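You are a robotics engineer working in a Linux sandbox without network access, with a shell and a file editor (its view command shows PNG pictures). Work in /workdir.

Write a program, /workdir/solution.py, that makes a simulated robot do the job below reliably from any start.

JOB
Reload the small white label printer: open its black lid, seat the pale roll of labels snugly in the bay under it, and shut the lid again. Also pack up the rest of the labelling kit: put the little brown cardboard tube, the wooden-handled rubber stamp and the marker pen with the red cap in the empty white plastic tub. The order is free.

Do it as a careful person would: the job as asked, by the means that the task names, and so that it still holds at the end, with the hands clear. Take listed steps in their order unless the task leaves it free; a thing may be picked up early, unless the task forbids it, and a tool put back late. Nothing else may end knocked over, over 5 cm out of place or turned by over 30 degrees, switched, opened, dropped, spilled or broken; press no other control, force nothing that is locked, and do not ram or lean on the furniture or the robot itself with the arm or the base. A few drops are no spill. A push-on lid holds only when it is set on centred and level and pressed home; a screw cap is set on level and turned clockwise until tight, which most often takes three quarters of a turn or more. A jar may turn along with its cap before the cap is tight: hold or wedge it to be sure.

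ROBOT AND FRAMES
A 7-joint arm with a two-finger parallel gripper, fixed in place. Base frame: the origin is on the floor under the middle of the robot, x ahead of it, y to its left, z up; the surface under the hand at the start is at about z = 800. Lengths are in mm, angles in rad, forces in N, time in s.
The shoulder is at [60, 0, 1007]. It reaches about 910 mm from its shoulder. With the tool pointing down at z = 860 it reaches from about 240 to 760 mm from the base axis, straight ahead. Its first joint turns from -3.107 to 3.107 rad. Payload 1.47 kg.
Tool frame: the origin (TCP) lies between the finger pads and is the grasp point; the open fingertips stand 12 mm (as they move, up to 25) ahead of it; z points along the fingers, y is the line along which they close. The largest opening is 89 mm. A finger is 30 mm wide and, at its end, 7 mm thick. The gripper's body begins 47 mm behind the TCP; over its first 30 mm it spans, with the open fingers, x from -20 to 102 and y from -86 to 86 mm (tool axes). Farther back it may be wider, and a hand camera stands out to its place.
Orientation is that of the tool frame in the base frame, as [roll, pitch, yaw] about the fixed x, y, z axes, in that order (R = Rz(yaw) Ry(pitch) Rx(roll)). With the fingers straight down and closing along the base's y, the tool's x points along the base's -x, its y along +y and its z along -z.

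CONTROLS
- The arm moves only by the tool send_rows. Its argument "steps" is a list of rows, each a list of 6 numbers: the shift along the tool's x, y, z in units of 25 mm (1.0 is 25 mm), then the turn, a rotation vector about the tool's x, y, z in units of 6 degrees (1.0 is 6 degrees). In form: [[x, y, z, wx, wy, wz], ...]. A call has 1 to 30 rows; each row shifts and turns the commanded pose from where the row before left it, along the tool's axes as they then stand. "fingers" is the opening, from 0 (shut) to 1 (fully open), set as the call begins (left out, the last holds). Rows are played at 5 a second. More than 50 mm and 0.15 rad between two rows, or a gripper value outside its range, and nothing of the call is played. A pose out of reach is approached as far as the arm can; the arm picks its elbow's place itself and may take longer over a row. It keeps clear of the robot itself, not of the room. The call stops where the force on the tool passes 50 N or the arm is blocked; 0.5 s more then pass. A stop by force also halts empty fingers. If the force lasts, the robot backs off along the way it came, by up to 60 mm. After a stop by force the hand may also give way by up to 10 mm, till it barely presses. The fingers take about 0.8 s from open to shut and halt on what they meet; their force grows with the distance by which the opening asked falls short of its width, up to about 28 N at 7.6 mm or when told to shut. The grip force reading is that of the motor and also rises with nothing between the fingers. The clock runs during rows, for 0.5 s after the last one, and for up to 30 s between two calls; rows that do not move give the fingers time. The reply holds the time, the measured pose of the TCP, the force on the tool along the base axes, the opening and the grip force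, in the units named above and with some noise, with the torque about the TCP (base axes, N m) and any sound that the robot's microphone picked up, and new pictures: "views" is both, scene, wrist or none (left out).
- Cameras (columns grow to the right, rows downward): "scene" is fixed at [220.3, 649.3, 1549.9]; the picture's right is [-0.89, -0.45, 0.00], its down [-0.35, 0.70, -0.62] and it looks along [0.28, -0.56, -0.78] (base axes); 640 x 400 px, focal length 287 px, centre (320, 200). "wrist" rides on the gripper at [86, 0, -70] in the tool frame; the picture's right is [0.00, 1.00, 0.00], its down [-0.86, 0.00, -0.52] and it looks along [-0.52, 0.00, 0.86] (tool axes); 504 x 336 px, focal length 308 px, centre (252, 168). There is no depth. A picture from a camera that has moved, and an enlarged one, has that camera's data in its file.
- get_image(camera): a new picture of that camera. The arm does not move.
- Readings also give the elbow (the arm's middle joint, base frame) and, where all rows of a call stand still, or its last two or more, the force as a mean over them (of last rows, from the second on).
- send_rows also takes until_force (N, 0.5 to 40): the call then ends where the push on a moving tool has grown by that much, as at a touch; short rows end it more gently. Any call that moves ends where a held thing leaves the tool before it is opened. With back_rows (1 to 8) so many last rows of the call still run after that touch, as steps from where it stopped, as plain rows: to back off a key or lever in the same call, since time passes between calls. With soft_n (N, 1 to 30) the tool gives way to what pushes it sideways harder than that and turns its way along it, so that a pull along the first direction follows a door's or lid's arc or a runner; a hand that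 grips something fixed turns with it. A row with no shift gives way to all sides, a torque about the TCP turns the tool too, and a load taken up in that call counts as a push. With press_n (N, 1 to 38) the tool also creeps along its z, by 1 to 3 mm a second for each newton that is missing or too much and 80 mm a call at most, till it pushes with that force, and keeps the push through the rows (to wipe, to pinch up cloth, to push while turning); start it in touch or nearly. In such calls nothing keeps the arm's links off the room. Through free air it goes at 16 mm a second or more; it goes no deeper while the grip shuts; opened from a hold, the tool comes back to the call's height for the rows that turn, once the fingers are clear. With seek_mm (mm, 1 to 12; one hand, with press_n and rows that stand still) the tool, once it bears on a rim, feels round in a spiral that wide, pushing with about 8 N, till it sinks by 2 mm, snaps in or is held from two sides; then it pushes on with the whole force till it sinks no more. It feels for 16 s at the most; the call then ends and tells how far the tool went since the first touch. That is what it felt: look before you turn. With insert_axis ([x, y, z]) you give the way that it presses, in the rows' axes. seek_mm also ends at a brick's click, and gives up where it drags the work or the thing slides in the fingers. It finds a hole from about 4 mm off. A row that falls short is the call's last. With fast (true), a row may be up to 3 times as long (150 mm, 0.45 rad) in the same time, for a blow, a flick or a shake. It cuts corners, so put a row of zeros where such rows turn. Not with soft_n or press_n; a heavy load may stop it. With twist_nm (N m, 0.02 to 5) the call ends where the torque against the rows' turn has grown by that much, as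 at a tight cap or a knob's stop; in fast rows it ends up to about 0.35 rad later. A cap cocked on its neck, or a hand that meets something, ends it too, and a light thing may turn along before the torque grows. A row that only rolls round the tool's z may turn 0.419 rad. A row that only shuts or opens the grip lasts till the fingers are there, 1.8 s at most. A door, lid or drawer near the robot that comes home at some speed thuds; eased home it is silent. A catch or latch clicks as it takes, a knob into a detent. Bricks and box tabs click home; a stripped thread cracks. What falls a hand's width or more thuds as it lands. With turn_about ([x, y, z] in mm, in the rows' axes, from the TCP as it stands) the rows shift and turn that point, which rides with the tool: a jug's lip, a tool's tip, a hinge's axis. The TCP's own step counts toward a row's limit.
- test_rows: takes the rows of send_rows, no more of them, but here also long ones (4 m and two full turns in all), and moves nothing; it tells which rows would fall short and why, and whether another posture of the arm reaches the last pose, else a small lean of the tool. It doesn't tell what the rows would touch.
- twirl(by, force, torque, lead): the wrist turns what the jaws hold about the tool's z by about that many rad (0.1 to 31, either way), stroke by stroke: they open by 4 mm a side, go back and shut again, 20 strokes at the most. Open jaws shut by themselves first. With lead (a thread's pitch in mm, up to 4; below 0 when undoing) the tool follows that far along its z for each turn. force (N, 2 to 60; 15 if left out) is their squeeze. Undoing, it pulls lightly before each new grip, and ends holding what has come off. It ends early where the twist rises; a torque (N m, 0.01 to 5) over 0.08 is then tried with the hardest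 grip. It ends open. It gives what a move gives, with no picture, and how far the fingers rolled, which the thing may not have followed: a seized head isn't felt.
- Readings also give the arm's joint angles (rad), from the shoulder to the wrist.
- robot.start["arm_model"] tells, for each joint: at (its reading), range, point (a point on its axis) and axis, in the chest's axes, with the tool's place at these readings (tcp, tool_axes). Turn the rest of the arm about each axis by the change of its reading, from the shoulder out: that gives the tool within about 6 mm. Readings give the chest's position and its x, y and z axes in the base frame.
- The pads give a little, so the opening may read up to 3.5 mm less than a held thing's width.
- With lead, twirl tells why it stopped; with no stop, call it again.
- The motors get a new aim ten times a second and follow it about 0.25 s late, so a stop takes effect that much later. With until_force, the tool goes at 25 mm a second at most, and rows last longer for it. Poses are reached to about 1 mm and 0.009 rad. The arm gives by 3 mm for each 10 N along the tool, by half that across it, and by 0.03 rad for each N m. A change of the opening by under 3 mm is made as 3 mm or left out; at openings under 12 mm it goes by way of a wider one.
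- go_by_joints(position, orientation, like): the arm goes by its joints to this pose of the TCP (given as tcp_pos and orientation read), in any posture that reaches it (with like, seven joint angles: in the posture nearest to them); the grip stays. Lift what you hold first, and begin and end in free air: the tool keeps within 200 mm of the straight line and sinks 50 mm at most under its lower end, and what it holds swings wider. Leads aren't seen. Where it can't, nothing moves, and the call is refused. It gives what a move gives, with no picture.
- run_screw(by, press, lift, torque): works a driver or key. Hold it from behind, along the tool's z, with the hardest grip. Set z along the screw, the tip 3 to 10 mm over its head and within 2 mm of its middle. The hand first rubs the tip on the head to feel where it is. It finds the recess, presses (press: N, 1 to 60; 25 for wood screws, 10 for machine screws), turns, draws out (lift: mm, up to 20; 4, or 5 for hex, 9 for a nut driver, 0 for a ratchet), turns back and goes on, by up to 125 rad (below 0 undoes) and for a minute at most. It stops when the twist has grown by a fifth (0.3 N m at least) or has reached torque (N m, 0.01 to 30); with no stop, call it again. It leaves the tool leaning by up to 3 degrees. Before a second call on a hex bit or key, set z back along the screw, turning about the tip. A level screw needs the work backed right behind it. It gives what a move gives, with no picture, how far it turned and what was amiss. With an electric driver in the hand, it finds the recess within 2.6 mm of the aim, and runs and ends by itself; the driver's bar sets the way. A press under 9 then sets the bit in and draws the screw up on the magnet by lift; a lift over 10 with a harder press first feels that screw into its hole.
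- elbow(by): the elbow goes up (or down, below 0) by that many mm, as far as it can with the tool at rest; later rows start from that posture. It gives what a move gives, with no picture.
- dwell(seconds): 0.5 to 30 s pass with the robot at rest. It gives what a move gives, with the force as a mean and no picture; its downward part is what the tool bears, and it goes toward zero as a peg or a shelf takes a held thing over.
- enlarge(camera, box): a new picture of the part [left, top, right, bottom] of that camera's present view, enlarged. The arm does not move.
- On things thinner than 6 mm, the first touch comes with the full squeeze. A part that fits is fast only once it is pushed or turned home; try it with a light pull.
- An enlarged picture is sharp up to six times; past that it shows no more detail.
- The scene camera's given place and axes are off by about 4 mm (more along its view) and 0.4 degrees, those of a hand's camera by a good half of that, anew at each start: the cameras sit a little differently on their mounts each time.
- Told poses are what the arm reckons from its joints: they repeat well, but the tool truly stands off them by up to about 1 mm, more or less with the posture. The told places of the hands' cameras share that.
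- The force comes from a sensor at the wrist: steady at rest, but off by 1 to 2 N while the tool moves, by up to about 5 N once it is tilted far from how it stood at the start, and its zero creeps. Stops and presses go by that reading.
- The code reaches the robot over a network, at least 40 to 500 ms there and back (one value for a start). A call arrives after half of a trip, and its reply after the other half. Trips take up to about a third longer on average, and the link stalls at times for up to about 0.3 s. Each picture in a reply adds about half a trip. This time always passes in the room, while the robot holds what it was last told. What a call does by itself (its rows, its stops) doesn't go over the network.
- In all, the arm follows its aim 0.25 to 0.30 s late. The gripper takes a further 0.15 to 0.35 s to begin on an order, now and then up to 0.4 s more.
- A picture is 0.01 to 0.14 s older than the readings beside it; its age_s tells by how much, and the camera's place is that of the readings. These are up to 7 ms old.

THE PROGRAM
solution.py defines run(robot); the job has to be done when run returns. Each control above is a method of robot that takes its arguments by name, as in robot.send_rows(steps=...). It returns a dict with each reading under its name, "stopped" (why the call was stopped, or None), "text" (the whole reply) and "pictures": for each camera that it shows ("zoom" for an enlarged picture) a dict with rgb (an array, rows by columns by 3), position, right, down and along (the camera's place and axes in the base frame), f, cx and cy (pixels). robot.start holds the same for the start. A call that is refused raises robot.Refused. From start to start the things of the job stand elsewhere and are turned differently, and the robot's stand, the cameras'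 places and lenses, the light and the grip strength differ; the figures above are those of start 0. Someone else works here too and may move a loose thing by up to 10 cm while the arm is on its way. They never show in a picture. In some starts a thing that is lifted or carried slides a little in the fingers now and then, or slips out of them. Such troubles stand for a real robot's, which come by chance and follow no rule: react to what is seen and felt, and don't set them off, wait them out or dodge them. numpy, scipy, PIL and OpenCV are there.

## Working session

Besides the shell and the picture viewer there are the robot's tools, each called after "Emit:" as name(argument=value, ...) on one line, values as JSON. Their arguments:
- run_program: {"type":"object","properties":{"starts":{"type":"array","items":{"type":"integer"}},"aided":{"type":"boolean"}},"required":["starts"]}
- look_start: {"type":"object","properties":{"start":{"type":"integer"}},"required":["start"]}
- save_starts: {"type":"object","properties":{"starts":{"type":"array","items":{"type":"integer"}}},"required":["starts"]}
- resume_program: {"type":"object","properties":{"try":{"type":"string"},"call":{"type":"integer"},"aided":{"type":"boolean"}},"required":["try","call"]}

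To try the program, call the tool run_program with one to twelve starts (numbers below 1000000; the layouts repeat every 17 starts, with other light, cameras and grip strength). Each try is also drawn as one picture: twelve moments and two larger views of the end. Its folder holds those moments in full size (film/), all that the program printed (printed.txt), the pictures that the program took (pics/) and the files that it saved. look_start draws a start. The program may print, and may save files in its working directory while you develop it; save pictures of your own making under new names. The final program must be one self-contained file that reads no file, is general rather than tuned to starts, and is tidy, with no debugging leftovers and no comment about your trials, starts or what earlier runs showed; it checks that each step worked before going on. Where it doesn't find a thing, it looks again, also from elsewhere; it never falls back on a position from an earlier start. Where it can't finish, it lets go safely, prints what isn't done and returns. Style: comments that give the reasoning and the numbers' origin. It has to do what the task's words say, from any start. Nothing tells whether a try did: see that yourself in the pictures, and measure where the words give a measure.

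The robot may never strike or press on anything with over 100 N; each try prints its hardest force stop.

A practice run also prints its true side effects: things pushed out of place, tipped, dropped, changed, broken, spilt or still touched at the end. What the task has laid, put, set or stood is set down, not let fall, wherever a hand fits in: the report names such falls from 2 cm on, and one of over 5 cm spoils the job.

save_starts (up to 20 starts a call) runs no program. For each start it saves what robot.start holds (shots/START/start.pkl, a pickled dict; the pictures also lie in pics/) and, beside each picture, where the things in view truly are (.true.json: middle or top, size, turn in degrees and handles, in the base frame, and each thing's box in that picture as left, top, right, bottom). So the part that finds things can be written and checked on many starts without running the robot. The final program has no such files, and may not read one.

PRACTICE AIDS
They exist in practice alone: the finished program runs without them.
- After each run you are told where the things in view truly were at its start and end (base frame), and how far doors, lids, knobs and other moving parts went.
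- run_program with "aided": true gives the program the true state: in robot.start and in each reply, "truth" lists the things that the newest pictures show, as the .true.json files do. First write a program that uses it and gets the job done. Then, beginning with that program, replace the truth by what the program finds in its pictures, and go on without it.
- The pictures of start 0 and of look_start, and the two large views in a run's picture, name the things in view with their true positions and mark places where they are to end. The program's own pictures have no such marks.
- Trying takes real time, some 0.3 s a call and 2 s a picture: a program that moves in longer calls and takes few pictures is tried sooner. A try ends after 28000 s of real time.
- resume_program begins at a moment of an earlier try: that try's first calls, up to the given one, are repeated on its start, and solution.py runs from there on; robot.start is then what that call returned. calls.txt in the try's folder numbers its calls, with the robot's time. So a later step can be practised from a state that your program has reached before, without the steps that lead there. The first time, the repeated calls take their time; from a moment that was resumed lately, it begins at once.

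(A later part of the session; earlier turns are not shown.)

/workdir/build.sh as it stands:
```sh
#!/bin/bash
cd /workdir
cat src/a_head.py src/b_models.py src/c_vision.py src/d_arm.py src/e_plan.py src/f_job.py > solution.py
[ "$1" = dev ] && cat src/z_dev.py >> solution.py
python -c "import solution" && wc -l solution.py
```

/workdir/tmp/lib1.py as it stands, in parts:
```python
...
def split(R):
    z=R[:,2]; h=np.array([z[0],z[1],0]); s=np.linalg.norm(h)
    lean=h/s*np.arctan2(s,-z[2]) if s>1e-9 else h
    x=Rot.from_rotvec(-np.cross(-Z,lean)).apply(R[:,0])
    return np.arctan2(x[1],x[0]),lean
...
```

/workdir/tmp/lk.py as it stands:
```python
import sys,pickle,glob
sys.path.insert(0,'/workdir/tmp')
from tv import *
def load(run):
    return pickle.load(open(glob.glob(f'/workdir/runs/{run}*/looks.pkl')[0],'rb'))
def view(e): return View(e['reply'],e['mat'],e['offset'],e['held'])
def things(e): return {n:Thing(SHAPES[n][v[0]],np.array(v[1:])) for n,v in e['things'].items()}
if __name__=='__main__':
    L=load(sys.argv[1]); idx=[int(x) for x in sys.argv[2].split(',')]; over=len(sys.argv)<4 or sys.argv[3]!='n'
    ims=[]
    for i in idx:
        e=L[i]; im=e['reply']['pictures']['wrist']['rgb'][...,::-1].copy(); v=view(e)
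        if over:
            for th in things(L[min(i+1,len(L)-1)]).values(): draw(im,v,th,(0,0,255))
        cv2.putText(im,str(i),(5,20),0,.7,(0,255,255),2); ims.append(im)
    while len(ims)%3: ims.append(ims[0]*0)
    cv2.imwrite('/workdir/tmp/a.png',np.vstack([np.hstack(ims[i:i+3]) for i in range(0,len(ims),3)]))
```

```bash
cd /workdir && sed -n 1000,1516p solution.py
```

```text
# --------------------------------------------------------------------------------------- job

KIT = ("pen", "tube", "stamp")          # the long pen needs the empty tub, the tall stamp is last
# A clear view of the right thing matches by over 0.8, look-alikes by 0.7 at most. Less will do
# for a thing that is where it was expected, and in the tub, where nothing else is red or brown.
SURE, LIKELY = 0.78, 0.35
SURE_OF_TUB = 0.6                       # fruit may hide a side of it; its look-alikes get 0.5
# Camera places (x, y). From 460 mm over the counter a picture spans 750 x 500 mm.
OVERVIEW, CLOSE_VIEW = 460.0, 350.0
# The far row looks back on the things, which shows how much room there is between them and the
# fruit behind them.
SURVEY = [(450, 220), (400, 460), (640, 440), (770, 280), (820, 110), (820, -70), (760, -260),
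          (600, -120), (620, 160), (420, 0)]
WIDER_SURVEY = [(420, -200), (330, 150), (330, 330), (520, 560)]
ATTEMPTS = 8


class Lost(Trouble):
    """A thing is nowhere to be seen, so that trying again is of no use."""


class Moved(Trouble):
    """A thing is seen in a new place, so that the step has to be planned again."""


@dataclass(eq=False)
class Load:
    """What the hand holds."""
    name: str
    shape: Shape
    grip: Grip
    origin: np.ndarray                  # where it was taken from
    solids: list                        # in the tool frame


class Job:
    def __init__(self, robot):
        self.arm, self.counter = Arm(robot), Counter()
        self.things = self.counter.things
        # The things that have to be looked for, and the point at which to begin.
        self.astray = {name: self.arm.hand.tcp for name in SHAPES}
        self.mat, self.offset = None, np.zeros(2)
        self.load = None
        self.seated = self.latched = False

    # Moving about

    def travel(self, goal, opening=None):
        """Go up, across and down again, on the lowest level on which the way is clear."""
        if not self.load:
            self.arm.unwind()
        widest = round(max(opening or 0, self.arm.opening))
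        held = skin(self.load.solids, 12) if self.load else np.zeros((0, 3))

        def points(hand):
            return np.vstack([hand.points(widest), hand.to_base(held)])

        for level in TABLE + np.array([50, 80, 110, 140, 175, 215, 260]):
            ends = [hand.shifted(UP * max(level - points(hand)[:, 2].min(), 0)).within_reach()
                    for hand in (self.arm.hand, goal)]
            swept = np.array([points(hand) for hand in ends[0].way_to(ends[1], 20)])
            costs = self.counter.clutter.cost(swept)
            if (self.counter.gap(swept, self.things.values()).min() > 15
                    and costs.max() < 2 + min(max(costs[0], costs[-1]), 6)):
                break
        self.arm.swing(*ends, goal, opening=opening)

    def back_off(self):
        """After trouble: take stock of the fingers, and go up out of the way."""
        if not self.feel_load() and self.arm.reply["finger_force"] > 8:
            self.arm.grip(self.arm.opening + 2 * RELEASE)
        rise = TABLE + 130 - self.arm.hand.tcp[2]
        if rise > 0:
            self.arm.follow([self.arm.hand.shifted(UP * rise).within_reach()])
        self.arm.unwind()

    # Looking

    def look(self):
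        reply = self.arm.picture()
        self.feel_load()
        view = View(reply, self.mat, self.offset, self.load.solids if self.load else ())
        if self.mat is None:
            self.mat = view.mat
        return view

    def look_from(self, point, height=OVERVIEW, headings=np.radians([0, 45, -45, 90, -90])):
        """A view straight down on a point, with the heading that is easiest on the arm."""
        camera = np.array([max(point[0], 330), point[1], TABLE + height])
        hands = [Hand.looking_down(camera, heading).within_reach() for heading in headings]
        easiest = min(hands, key=lambda hand: strain(hand, 0) + abs(hand.heading))
        with suppress(FellShort):       # a view from near by serves as well
            self.travel(easiest, FULL_OPENING)
        return self.look()

    def look_at(self, point):
        return self.look_from(point, CLOSE_VIEW)

    def spot(self, view, name, shapes, near=None):
        """The best match for a thing in a view: anywhere, or within 200 mm of a point."""
        def allowed(point):
            return (150 < point[0] < 950 and -400 < point[1] < 750
                    and (near is None or np.linalg.norm(point[:2] - near[:2]) < 200))

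        # The other things are left out, so that none of them is taken for this one.
        view = view.without(self.counter.others(name, "tub", *self.astray))
        found = [thing for shape in shapes for thing in search(view, shape, allowed)]
        best = max(found, key=trust, default=None)
        if best and name != "tub" and self.counter.in_tub(best.pose[:3]):
            best = refine(view, Thing(best.shape, best.pose + [0, 0, TUB_FLOOR, 0]))
        return best

    def accept(self, name, thing):
        """Take this match for the thing, if it is good enough."""
        if thing is None:
            return False
        inside = name in KIT and self.counter.in_tub(thing.pose[:3])
        if trust(thing) < (LIKELY if inside else SURE_OF_TUB if name == "tub" else SURE):
            return False
        self.things[name] = thing
        self.astray.pop(name, None)
        return True

    def recheck(self, view, name, exactly=True):
        """Fit a known thing to a new view. If it should show there but doesn't, it is astray."""
        old = self.things[name]
        inside = self.counter.in_tub(old.pose[:3])
        clear = view.without(self.counter.others(name, "tub" if inside else name))
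        unmoved = rated(clear, old, 4)
        if unmoved.seen < (0.25 if exactly else 0.6):
            return
        new = refine(clear, old, 3)
        if new.score < 0.7:             # shaded, or moved? Does another place match better?
            shapes = [old.shape] if name == "printer" else SHAPES[name]
            rivals = [refine(clear, old, 30), self.spot(view, name, shapes, old.pose)]
            rival = max(filter(None, rivals), key=trust)
            if trust(rival) > trust(new) + 0.15:
                if not self.accept(name, rival):
                    self.astray[name] = old.pose[:3]
                return
        if new.score < LIKELY:
            self.astray[name] = old.pose[:3]
        elif new.seen > 0.8 or exactly and unmoved.score < 0.6 * new.score:
            self.things[name] = new     # else the last full view is the more exact one

    def review(self, view, name):
        """Fit this thing to a new view, and see that the others are still in their places."""
        self.recheck(view, name)
        if not self.load:               # a held thing creeps in the fingers: no time for that
            for other in set(self.things) - set(self.astray) - {name}:
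                self.recheck(view, other, exactly=False)

    def survey(self):
        """Look over the whole counter: find the things and map the clutter."""
        views, surfaces = [], []
        for place in SURVEY:
            views.append(self.look_from(place))
            hand = self.arm.hand
            aside = 45 * hand.axes[:, 1]
            if not self.arm.follow([hand.shifted(aside if aside @ hand.tcp < 0 else -aside)]):
                surfaces.append(surface_points(views[-1], self.look()))
        self.counter.clutter.measure(surfaces)
        for name, shapes in SHAPES.items():
            found = []
            for view in views:
                found += filter(None, [self.spot(view, name, shapes[:1])])
                if found and trust(found[-1]) > 0.9:
                    break
            best = max(found, key=trust, default=None)
            if best and not self.accept(name, best):
                self.astray[name] = best.pose[:3]
        for view in views:
            self.counter.clutter.add(view, self.things.values())

    def find(self, name):
        """The thing as last fitted. If it is astray, look for it from more and more places."""
        if name not in self.astray:
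            return self.things[name]
        if self.load:
            self.put_on_mat()
        x, y, _ = self.astray[name]
        places = sorted(SURVEY + WIDER_SURVEY, key=lambda at: np.hypot(at[0] - x, at[1] - y))
        for place in [(x, y)] + places:
            thing = self.spot(self.look_from(place), name, SHAPES[name])
            if thing and LIKELY < trust(thing) < 0.9:   # worth a closer look
                thing = self.spot(self.look_at(thing.pose), name, SHAPES[name], thing.pose)
            if self.accept(name, thing):
                return thing
        raise Lost(f"the {name} is nowhere to be seen")

    def inspect(self, name):
        """Look straight down on a thing, which also shows best how much room there is round it."""
        view = self.look_at(self.find(name).pose)
        self.review(view, name)
        self.counter.clutter.add(view, self.things.values())
        return self.find(name)

    def confirm(self, name, planned):
        """Look again, and give the thing's pose now. It has to be about as it was planned for."""
        load = self.load
        view = self.look()
        if load is not self.load:
            raise Trouble(f"the {load.name} slipped out")
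        self.review(view, name)
        now = self.things[name]
        if name in self.astray:
            raise Trouble(f"the {name} is not where it was")
        change = now.pose - planned.pose
        change[3] = wrap(change[3], now.shape.period)
        # A plan keeps about 10 mm of room round the hand, and holds for no larger change.
        if now.shape is not planned.shape or np.hypot(*change[:2]) > 12 or abs(change[3]) > 0.2:
            raise Moved(f"the {name} has been moved")
        return planned.pose + change

    def calibrate(self):
        """Measure how the camera sits on its mount.

        Seen from straight above with opposite headings, the printer seems displaced by the
        same amount in opposite directions.
        """
        printer = self.find("printer")
        fits = []
        for side in (1, -1):
            view = self.look_from(printer.pose, 300, [side * np.pi / 2])
            self.recheck(view, "printer")
            fits.append(self.find("printer").pose)
        half = (fits[0] - fits[1]) / 2
        if np.linalg.norm(half[:3]) > 8 or abs(half[3]) > 0.04:
            raise Trouble("the printer has moved between two pictures")
        self.offset += view.axes[:2] @ half[:3]
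        self.things["printer"].pose += half

    # Taking and setting down

    def feel_load(self):
        """Whether the fingers still have their load. The pads give by up to 3.5 mm."""
        if self.load and abs(self.arm.opening - self.load.grip.width) > 4.5:
            self.astray[self.load.name] = self.arm.hand.tcp
            self.load = None
        return self.load is not None

    def holds(self, name):
        """Whether the hand holds this thing. Anything else is put down."""
        if self.load and self.load.name != name:
            self.put_on_mat()
        return self.load is not None

    def take(self, name, grip):
        """Grip a thing and lift it, with two more looks at it on the way down."""
        thing = self.things[name]
        self.counter.failed.append((name, grip.hand(thing.pose)))      # till it has worked
        self.travel(grip.hand(thing.pose).shifted(UP * HOVER), grip.opening())
        self.arm.move(grip.hand(self.confirm(name, thing)).shifted(UP * 40))
        pose = self.confirm(name, thing)
        hand = grip.hand(pose)
        self.astray[name] = pose[:3]    # should the fingers push it or miss it
        self.arm.move(hand, until_force=5)
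        if abs(self.arm.grip(grip.width - 8) - grip.width) > 4.5:
            self.arm.grip(grip.opening())
            raise Trouble(f"the fingers missed the {name}")
        solids = [hand.to_tool(solid) for solid in self.things.pop(name).solids()]
        self.load = Load(name, thing.shape, grip, pose[:3], solids)
        self.arm.move(hand.shifted(UP * 30))
        if not self.feel_load():
            raise Trouble(f"the {name} stayed behind")
        self.counter.failed.pop()

    def set_down(self, hand, early):
        """Lower the load till it touches, which may be `early` mm above this pose, and let go."""
        name = self.load.name
        self.counter.failed.append((name, hand))        # till it has worked
        touched = (self.arm.follow([hand.shifted(UP * 12)], step=5, until_force=4)
                   or self.arm.follow([hand.shifted(UP * -12)], step=2, until_force=3))
        if not self.feel_load():
            raise Trouble(f"the {name} slipped out")
        if not touched or self.arm.hand.tcp[2] - hand.tcp[2] > early:
            raise Trouble(f"the {name} did not touch down where it should")
        self.counter.failed.pop()
        # Where the hand is tilted sideways, the lower finger sinks as it opens.
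        self.arm.move(self.arm.hand.shifted(UP * (1 + RELEASE * abs(hand.axes[2, 1]))))
        self.arm.grip(self.arm.opening + 2 * RELEASE)
        self.load = None
        self.astray[name] = hand.tcp
        self.arm.move(self.arm.hand.shifted(UP * HOVER).within_reach())

    def put_on_mat(self):
        """Put the load down on a bare place near where it came from."""
        load = self.load
        spots = self.counter.spots_on_mat(load.name, load.origin)
        _, _, hand = self.counter.best_place(load.name, load.shape, load.grip, spots)
        self.travel(hand.shifted(UP * 50))
        self.set_down(hand, 25)

    # The kit

    def is_packed(self, name):
        self.find("tub")
        return self.counter.in_tub(self.find(name).pose[:3])

    def pack(self, name):
        if not self.holds(name):
            if self.is_packed(name):
                return
            self.inspect(name)
            self.find("tub")
            self.take(name, self.counter.packing_grip(name))
        load, tub = self.load, self.things["tub"]
        spots = self.counter.spots_in_tub(name, load.shape)
        _, pose, hand = self.counter.best_place(name, load.shape, load.grip, spots)
        self.travel(hand.shifted(UP * HOVER))
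        self.arm.move(hand.shifted(self.confirm("tub", tub)[:3] - tub.pose[:3] + UP * 65))
        shift = self.confirm("tub", tub)[:3] - tub.pose[:3]
        self.set_down(hand.shifted(shift), 20)
        self.things[name] = Thing(load.shape, pose + np.append(shift, 0))
        del self.astray[name]
        self.inspect("tub")
        if not self.is_packed(name):
            raise Trouble(f"the {name} is not in the tub")

    # The printer

    @staticmethod
    def over(pose, x, z, opening=0.0, lean=0.0):
        """The hand in line with the printer, its fingertips at (x, 0, z) in the printer's frame."""
        axes = tool_axes(pose[3], ahead(pose[3]) * lean)
        return Hand.with_tips(to_base(pose, [x, 0, z]), axes, opening)

    def see_lid(self):
        """The lid's state. The farther it is open, the more of the bay's white rim shows."""
        for _ in range(3):
            pose = self.find("printer").pose
            view = self.look_at(to_base(pose, BAY))
            printer = max((refine(view, Thing(shape, pose)) for shape in SHAPES["printer"]),
                          key=trust)
            if trust(printer) > 0.65:
                rim = view.share(view.match["pale"], to_base(printer.pose, BAY_SIDES))
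                shape = PRINTER_SHUT if rim < 0.15 else PRINTER_AJAR if rim < 0.85 else PRINTER_OPEN
                self.things["printer"] = replace(printer, shape=shape)
                return shape
            self.astray["printer"] = pose[:3]
        raise Trouble("the printer cannot be made out")

    def open_lid(self):
        """Swing the lid half open by its tab, then push it on to its stop.

        The wrist cannot follow the whole swing, but friction holds the lid at any angle.
        """
        printer = self.things["printer"]

        def on_tab(pose, lean, angle=0.0):
            axes = turn(UP * pose[3]) @ turn([0, angle, 0]) @ tool_axes(0.0, ahead(0) * lean)
            return Hand.with_tips(to_base(pose, swung(TAB - 2 * UP, angle)), axes, TAB_WIDTH)

        # Leaning outward at first keeps the wrist within reach at the end of the swing.
        lean = min(np.radians([18, 24, 30]), key=lambda lean: lean + max(
            on_tab(printer.pose, lean, LID_AJAR).reach() - EASY_REACH, 0))
        self.travel(on_tab(printer.pose, lean).shifted(UP * HOVER), TAB_WIDTH + 20)
        self.arm.move(on_tab(self.confirm("printer", printer), lean).shifted(UP * 45))
        pose = self.confirm("printer", printer)
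        self.arm.move(on_tab(pose, lean), until_force=5)
        if abs(self.arm.grip(0) - TAB_WIDTH) > 4.5:
            raise Trouble("the fingers missed the lid's tab")
        self.things["printer"] = Thing(PRINTER_OPEN, pose)      # the most that it may take up
        self.arm.move(*(on_tab(pose, lean, angle) for angle in np.linspace(0, LID_AJAR, 19)[1:]))
        self.arm.grip(TAB_WIDTH + 22)
        self.arm.move(self.arm.hand.shifted(-30 * self.arm.hand.axes[:, 2]))
        # The shut fingers push 55 mm above the hinge, till their front is 10 mm past it.
        self.arm.move(self.over(pose, 12, 175), opening=0)
        self.arm.move(self.over(pose, 12, 130))
        self.arm.move(self.over(pose, HINGE[0] - 5, 130), step=5)
        self.arm.move(self.over(pose, 50, 130))

    def take_roll(self):
        """Take the roll by its ends. If they cannot be got at, first lay it somewhere better."""
        roll = self.inspect("roll")
        choices = GRIPS[roll.shape] + (SEATING_GRIPS if roll.shape is ROLL else [])
        grip = next(iter(self.counter.grip_costs("roll", choices)))
        self.take("roll", grip)
        if grip not in SEATING_GRIPS:
            if roll.shape is ROLL_ON_END:
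                self.load.shape, self.load.grip = ROLL, ROLL_LAID_OVER
            self.put_on_mat()
            raise Moved("the roll had to be laid elsewhere first")

    def put_roll_in(self):
        """Lower the roll into the bay till the fingertips stand on its rim, and let go."""
        printer = self.things["printer"]
        on_rim = self.over(printer.pose, BAY[0] - ROLL_SETBACK, BAY_RIM, ROLL_LENGTH)
        above = on_rim.shifted(UP * (2 * ROLL_RADIUS - ROLL_DEPTH + 18))
        # From over the bay the roll would hide the printer, so the last look is from beside it.
        side = np.sign(to_own(printer.pose, self.arm.hand.tcp)[1])
        self.travel(above.shifted(100 * side * ahead(printer.pose[3] + np.pi / 2)))
        self.confirm("printer", printer)
        self.arm.move(above, step=25)
        self.set_down(on_rim, 5)

    def feel_roll(self):
        """Whether the roll lies on the bay's floor. The shut fingers feel for its top."""
        pose = self.things["printer"].pose
        lean = np.radians(12)           # so that the camera clears the lid
        top = self.over(pose, BAY[0], BAY[2] + 2 * ROLL_RADIUS, lean=lean)
        self.travel(top.shifted(UP * 70), 0)    # a roll that lay on the rim would be 58 mm higher
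        touched = self.arm.follow([top.shifted(UP * -8)], step=3, until_force=4)
        height = self.arm.hand.tcp[2] - top.tcp[2]
        self.arm.move(top.shifted(UP * HOVER))
        # On its end it is 9 mm taller: still under the lid, but out of the fingers' reach.
        if height > ROLL_LENGTH - 2 * ROLL_RADIUS + 5:
            self.square_roll()
            raise Trouble("the roll was caught on the bay's rim")
        if height > 6:
            print("Not as it should be: the roll stands on its end in the bay.")
        return bool(touched) and height > -5

    def square_roll(self):
        """A roll that has slipped may hang askew in the bay. Squeezed straight, it slides in."""
        pose = self.things["printer"].pose
        self.arm.grip(FULL_OPENING)
        self.arm.move(self.over(pose, BAY[0] - ROLL_SETBACK, BAY_RIM + 3, ROLL_LENGTH),
                      until_force=4)
        self.arm.grip(ROLL_LENGTH)
        self.arm.grip(ROLL_LENGTH + 2 * RELEASE)

    def shut_lid(self):
        """Wipe the lid shut with the near edge of the fingertips, the tab passing between them."""
        printer = self.things["printer"]
        opening = TAB_WIDTH + 14

        def on_lid(pose, angle):        # that edge is 15 mm from the middle of the fingers
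            x, _, z = swung([HINGE[0] - 60, 0, LID_TOP], angle)
            return self.over(pose, x + 15, z, opening)

        def behind(pose, height):       # the open lid's top edge leans 23 mm past the hinge
            return self.over(pose, HINGE[0] + 23 + 8 + 15, height, opening)

        self.travel(behind(printer.pose, 185), opening)
        pose = self.confirm("printer", printer)
        self.arm.move(behind(pose, 135), until_force=5)
        self.arm.move(*(on_lid(pose, angle) for angle in np.radians(np.arange(90, 9, -5))), step=6)
        self.arm.move(self.arm.hand.shifted(UP * 35))
        self.things["printer"] = Thing(PRINTER_SHUT, pose)

    def latch_lid(self):
        """Press the lid home by the top of its tab, harder and harder till its catch clicks."""
        printer = self.things["printer"]
        self.travel(self.over(printer.pose, TAB[0], TAB_TOP + 45), 0)
        home = self.over(self.confirm("printer", printer), TAB[0], TAB_TOP)
        self.arm.move(home.shifted(UP * 20))
        touched = self.arm.follow([home.shifted(UP * -6)], step=2, until_force=4)
        clicked = touched and ("click" in str(self.arm.reply.get("heard")) or self.arm.press(36))
        height = self.arm.hand.tcp[2] - home.tcp[2]
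        self.arm.follow([home.shifted(UP * 70)])        # falls short by what the arm gave
        # A lid that only rests on its catch has its tab nearly 4 mm higher.
        if not touched or not clicked and height > 1.5:
            raise Trouble("the lid's catch did not take")

    def reload(self):
        """Do whatever the printer needs next, till it is shut with the roll in its bay."""
        for _ in range(8):              # six rounds, if all goes well
            if self.holds("roll"):
                self.put_roll_in()
            lid = self.see_lid()
            if self.seated and lid is PRINTER_SHUT:
                if self.latched:
                    return
                self.latch_lid()
                self.latched = True
            elif self.seated or lid is PRINTER_AJAR:
                self.shut_lid()
            elif lid is PRINTER_SHUT:
                self.open_lid()
            elif "roll" in self.astray and self.feel_roll():
                self.seated = True
            else:
                self.take_roll()
        raise Trouble("the printer's lid does not stay as it is put")

    # Dealing with trouble

    def attempt(self, step):
        """Try a step till it works. Every step begins from what is seen and held at the time."""
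        for _ in range(ATTEMPTS):
            try:
                step()
                return True
            except (Trouble, self.arm.robot.Refused) as trouble:
                print(f"Trouble: {trouble}")
                self.recover(keep_load=isinstance(trouble, Moved))
                if isinstance(trouble, Lost):
                    break
        self.recover(keep_load=False)
        return False

    def recover(self, keep_load):
        """Get clear. A load that met with trouble may sit askew, so it is put down."""
        for _ in range(3):
            try:
                self.back_off()
                if self.load and not keep_load:
                    self.put_on_mat()
                return
            except (Trouble, self.arm.robot.Refused) as trouble:
                print(f"Trouble in getting clear: {trouble}")


def run(robot):
    job = Job(robot)
    look_into_tub = partial(job.inspect, "tub")
    steps = {f"the {name} is not in the tub": partial(job.pack, name) for name in KIT}
    steps["the printer is not reloaded and shut"] = job.reload
    for step in (job.survey, job.calibrate, look_into_tub, *steps.values(), look_into_tub):
        job.attempt(step)
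    # Each step first looks whether it is done, so a second round both checks and makes good.
    undone = [what for what, step in steps.items() if not job.attempt(step)]
    print("Not done: " + "; ".join(undone) if undone else "Done.")
```

```bash
cd /workdir && ./build.sh
```

```text
1515 solution.py
```

Emit:
run_program(starts=[119,120])

```text
start 119: the program ran to its end; ended at 351 s after 174 calls; force stops 0; side effects: none; picture: runs/030_start119/film.png
truly, at the start (base frame, mm): label roll lid middle [436.0, -33.0, 876.0], turned to -0.0 degrees (shut 0.0, open 105.0); label roll middle [321.0, 138.0, 824.0], turned -111.0 degrees; spent roll core middle [541.0, -11.0, 806.0], turned 85.0 degrees; empty white tub middle [691.0, -128.0, 830.0], turned 86.0 degrees; rubber stamp middle [528.0, 367.0, 839.0], turned 121.0 degrees; marker pen middle [422.0, 123.0, 809.0], turned 88.0 degrees; label printer middle [386.0, -29.0, 836.0], turned -94.0 degrees; lime middle [675.0, 234.0, 831.0], turned 97.0 degrees; lime middle [667.0, 182.0, 828.0], turned -146.0 degrees; lime middle [704.0, 200.0, 853.0], turned -53.0 degrees
truly, at the end (base frame, mm): label roll lid middle [435.0, -31.0, 876.0], turned to 0.0 degrees (shut 0.0, open 105.0); empty white tub middle [691.0, -128.0, 830.0], turned 86.0 degrees; rubber stamp middle [679.0, -88.0, 851.0], turned 114.0 degrees; marker pen middle [677.0, -145.0, 812.0], turned -63.0 degrees; label printer middle [386.0, -29.0, 836.0], turned -93.0 degrees; avocado middle [649.0, -239.0, 955.0], turned 87.0 degrees; lime middle [675.0, 124.0, 829.0], turned 169.0 degrees; lime middle [708.0, 151.0, 856.0], turned -173.0 degrees; lime middle [667.0, 182.0, 828.0], turned -146.0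 degrees; lime middle [704.0, 200.0, 853.0], turned -53.0 degrees; lime tub middle [700.0, 180.0, 835.0], turned 89.0 degrees; lime middle [675.0, 234.0, 831.0], turned 97.0 degrees; dark cucumber middle [786.0, -86.0, 885.0], turned 146.0 degrees; deep enamel bowl middle [609.0, -322.0, 898.0], turned 86.0 degrees; dark cucumber middle [792.0, -143.0, 893.0], turned -165.0 degrees; avocado middle [686.0, -311.0, 933.0], turned 127.0 degrees
truly, parts that move: label roll lid turns from 0 (shut) to 105 (open) degrees: -0 at the start, -0 to 102.8 on the way, 0 at the end; water mister trigger turns from 0 (shut) to 20 (open) degrees: -0 at the start, -0 to -0 on the way, -0 at the end
Done.

start 120: the program ran to its end; ended at 442 s after 197 calls; force stops 0; side effects: none; picture: runs/030_start120/film.png
truly, at the start (base frame, mm): label roll lid middle [457.0, 78.0, 876.0], turned to -0.0 degrees (shut 0.0, open 105.0); label roll middle [427.0, 195.0, 824.0], turned 135.0 degrees; label roll bay top [461.0, 78.0, 814.0], turned -89.0 degrees; spent roll core middle [541.0, 311.0, 806.0], turned -110.0 degrees; empty white tub middle [593.0, 44.0, 830.0], turned 101.0 degrees; rubber stamp middle [410.0, 449.0, 839.0], turned 165.0 degrees; marker pen middle [464.0, 557.0, 809.0], turned 11.0 degrees; water mister middle [393.0, 747.0, 912.0], turned 91.0 degrees
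truly, at the end (base frame, mm): label roll lid middle [458.0, 80.0, 876.0], turned to -0.0 degrees (shut 0.0, open 105.0); spent roll core middle [564.0, 112.0, 810.0], turned -169.0 degrees; empty white tub middle [593.0, 44.0, 830.0], turned 101.0 degrees; rubber stamp middle [580.0, 62.0, 828.0], turned 102.0 degrees; marker pen middle [599.0, 43.0, 812.0], turned 71.0 degrees; label printer middle [409.0, 79.0, 836.0], turned -88.0 degrees; avocado middle [600.0, -151.0, 942.0], turned -137.0 degrees; avocado middle [641.0, -151.0, 977.0], turned 81.0 degrees; avocado middle [651.0, -129.0, 921.0], turned 113.0 degrees; avocado middle [687.0, -110.0, 955.0], turned 92.0 degrees; avocado middle [569.0, -200.0, 953.0], turned 123.0 degrees; dark cucumber middle [693.0, 167.0, 817.0], turned 155.0 degrees; lime middle [684.0, 253.0, 829.0], turned 174.0 degrees; avocado middle [680.0, -160.0, 958.0], turned 82.0 degrees; lime middle [671.0, 310.0, 828.0], turned -141.0 degrees; lime middle [714.0, 283.0, 856.0], turned -168.0 degrees
truly, parts that move: label roll lid turns from 0 (shut) to 105 (open) degrees: -0 at the start, -0 to 101.7 on the way, -0 at the end; water mister trigger turns from 0 (shut) to 20 (open) degrees: -0 at the start, -0 to -0 on the way, -0 at the end
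Trouble: the stamp slipped out
Done.
```

View /workdir/runs/030_start119/film.png

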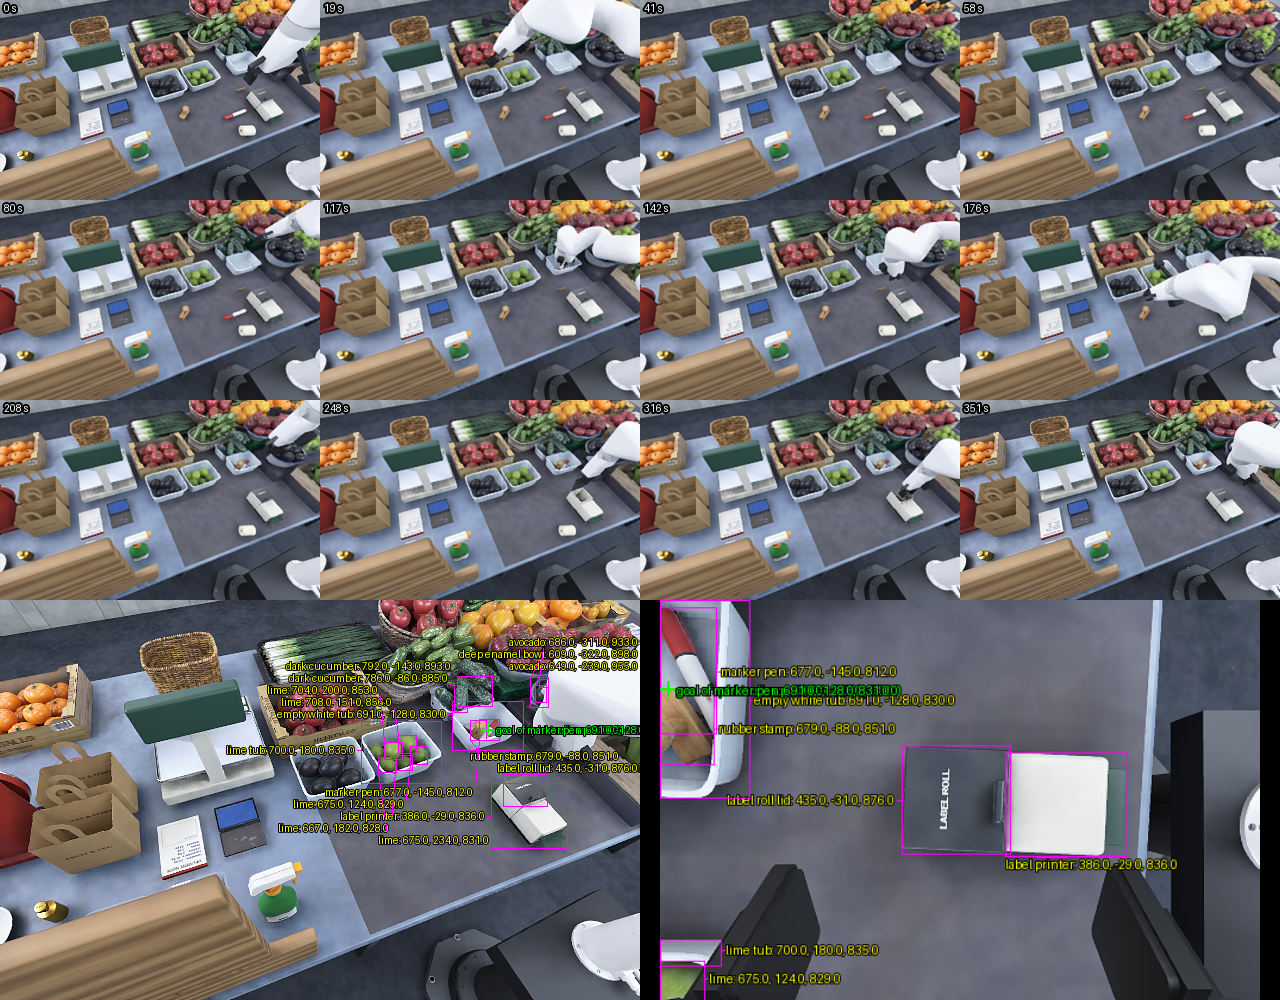

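View /workdir/runs/030_start120/film.png

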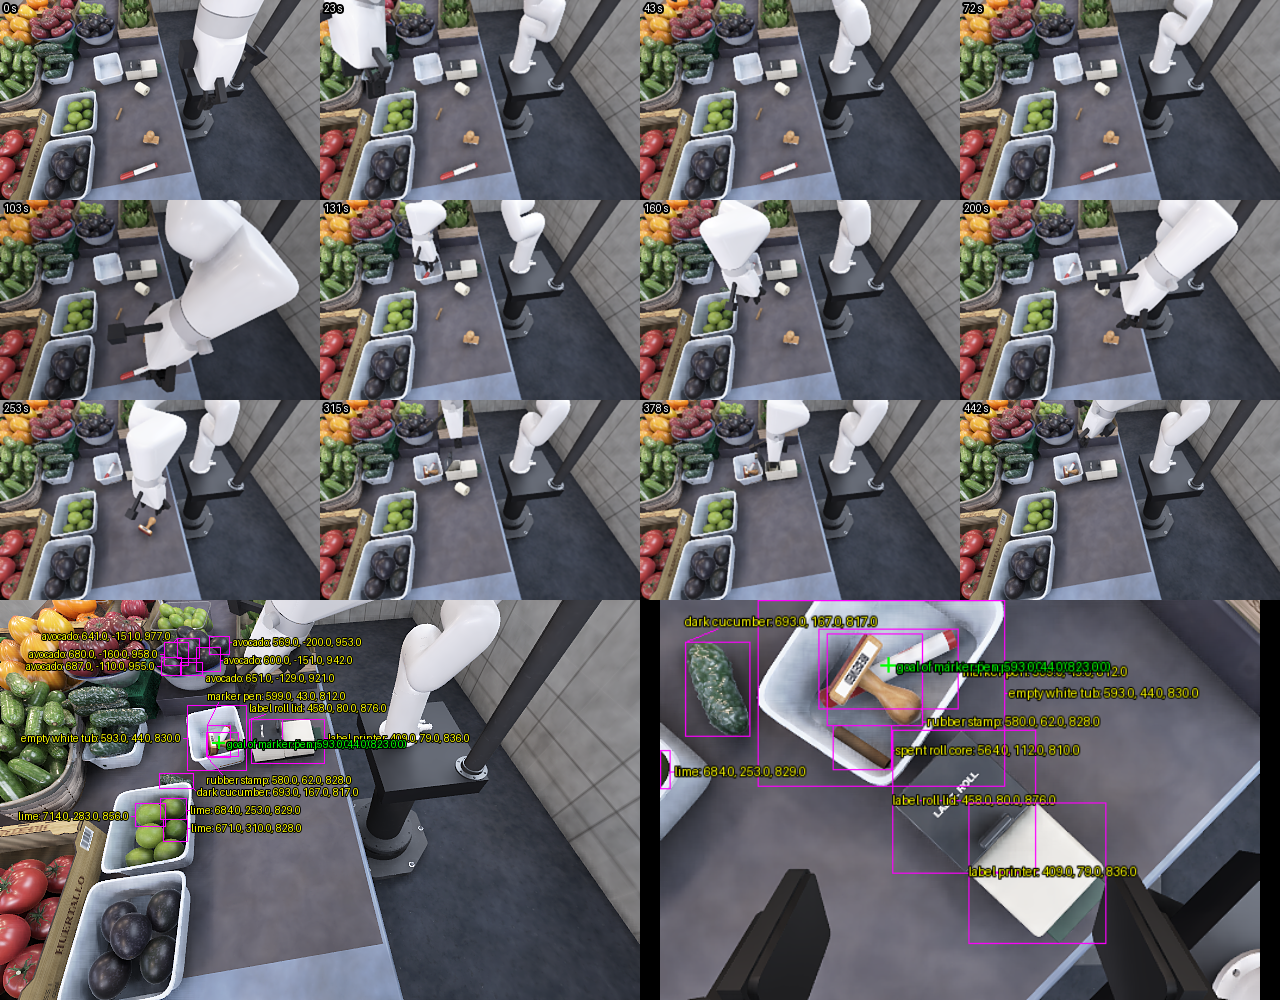

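```bash
cd /workdir && ls runs/030_start119 runs/030_start119/pics | head -80; cat tmp/mont.py; head -5 runs/030_start120/calls.txt
```

```text
runs/030_start119:
calls.txt
film
film.png
pics
printed.txt
solution.py

runs/030_start119/pics:
000_scene.json
000_scene.png
000_wrist.json
000_wrist.png
004_wrist.json
004_wrist.png
006_wrist.json
006_wrist.png
009_wrist.json
009_wrist.png
011_wrist.json
011_wrist.png
014_wrist.json
014_wrist.png
016_wrist.json
016_wrist.png
019_wrist.json
019_wrist.png
021_wrist.json
021_wrist.png
023_wrist.json
023_wrist.png
026_wrist.json
026_wrist.png
028_wrist.json
028_wrist.png
031_wrist.json
031_wrist.png
033_wrist.json
033_wrist.png
036_wrist.json
036_wrist.png
038_wrist.json
038_wrist.png
040_wrist.json
040_wrist.png
043_wrist.json
043_wrist.png
045_wrist.json
045_wrist.png
048_wrist.json
048_wrist.png
051_wrist.json
051_wrist.png
054_wrist.json
054_wrist.png
057_wrist.json
057_wrist.png
059_wrist.json
059_wrist.png
062_wrist.json
062_wrist.png
065_wrist.json
065_wrist.png
067_wrist.json
067_wrist.png
074_wrist.json
074_wrist.png
076_wrist.json
076_wrist.png
085_wrist.json
085_wrist.png
088_wrist.json
088_wrist.png
091_wrist.json
091_wrist.png
093_wrist.json
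093_wrist.png
099_wrist.json
099_wrist.png
102_wrist.json
import sys
from lk import *
# usage: mont.py run:i,j run:k ...   [-o overlay]
over='-o' in sys.argv
ims=[]
for a in sys.argv[1:]:
    if a.startswith('-'): continue
    run,idx=a.split(':'); L=load(run)
    for i in map(int,idx.split(',')):
        e=L[i]; im=e['reply']['pictures']['wrist']['rgb'][...,::-1].copy()
        if over:
            v=view(e)
            for th in things(L[min(i+1,len(L)-1)]).values(): draw(im,v,th,(0,0,255))
        cv2.putText(im,f'{run[-2:]}:{i}',(5,20),0,.6,(0,255,255),2); ims.append(im)
while len(ims)%3: ims.append(ims[0]*0)
cv2.imwrite('/workdir/tmp/a.png',np.vstack([np.hstack(ims[i:i+3]) for i in range(0,len(ims),3)]))
1 6.8 s send_rows
2 8.1 s send_rows
3 9.3 s send_rows
4 10.8 s send_rows
5 11.9 s send_rows
```

```bash
cd /workdir && cat > tmp/last.py <<'E'
import sys,glob,cv2,numpy as np,json
# montage of chosen wrist pictures (indices from the end) of each run
idx=[int(i) for i in sys.argv[1].split(',')]
rows=[]
for run in sys.argv[2:]:
    for d in sorted(glob.glob(f'/workdir/runs/{run}*')):
        fs=sorted(glob.glob(d+'/pics/*_wrist.png'))
        for i in idx:
            im=cv2.imread(fs[i]); cv2.putText(im,d.split('start')[1]+':'+fs[i][-13:-10],(5,20),0,.6,(0,255,255),2); rows.append(im)
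while len(rows)%3: rows.append(rows[0]*0)
cv2.imwrite('/workdir/tmp/a.png',np.vstack([np.hstack(rows[i:i+3]) for i in range(0,len(rows),3)]))
E
python tmp/last.py -8,-7,-2 030
```

```text
(no output)
```

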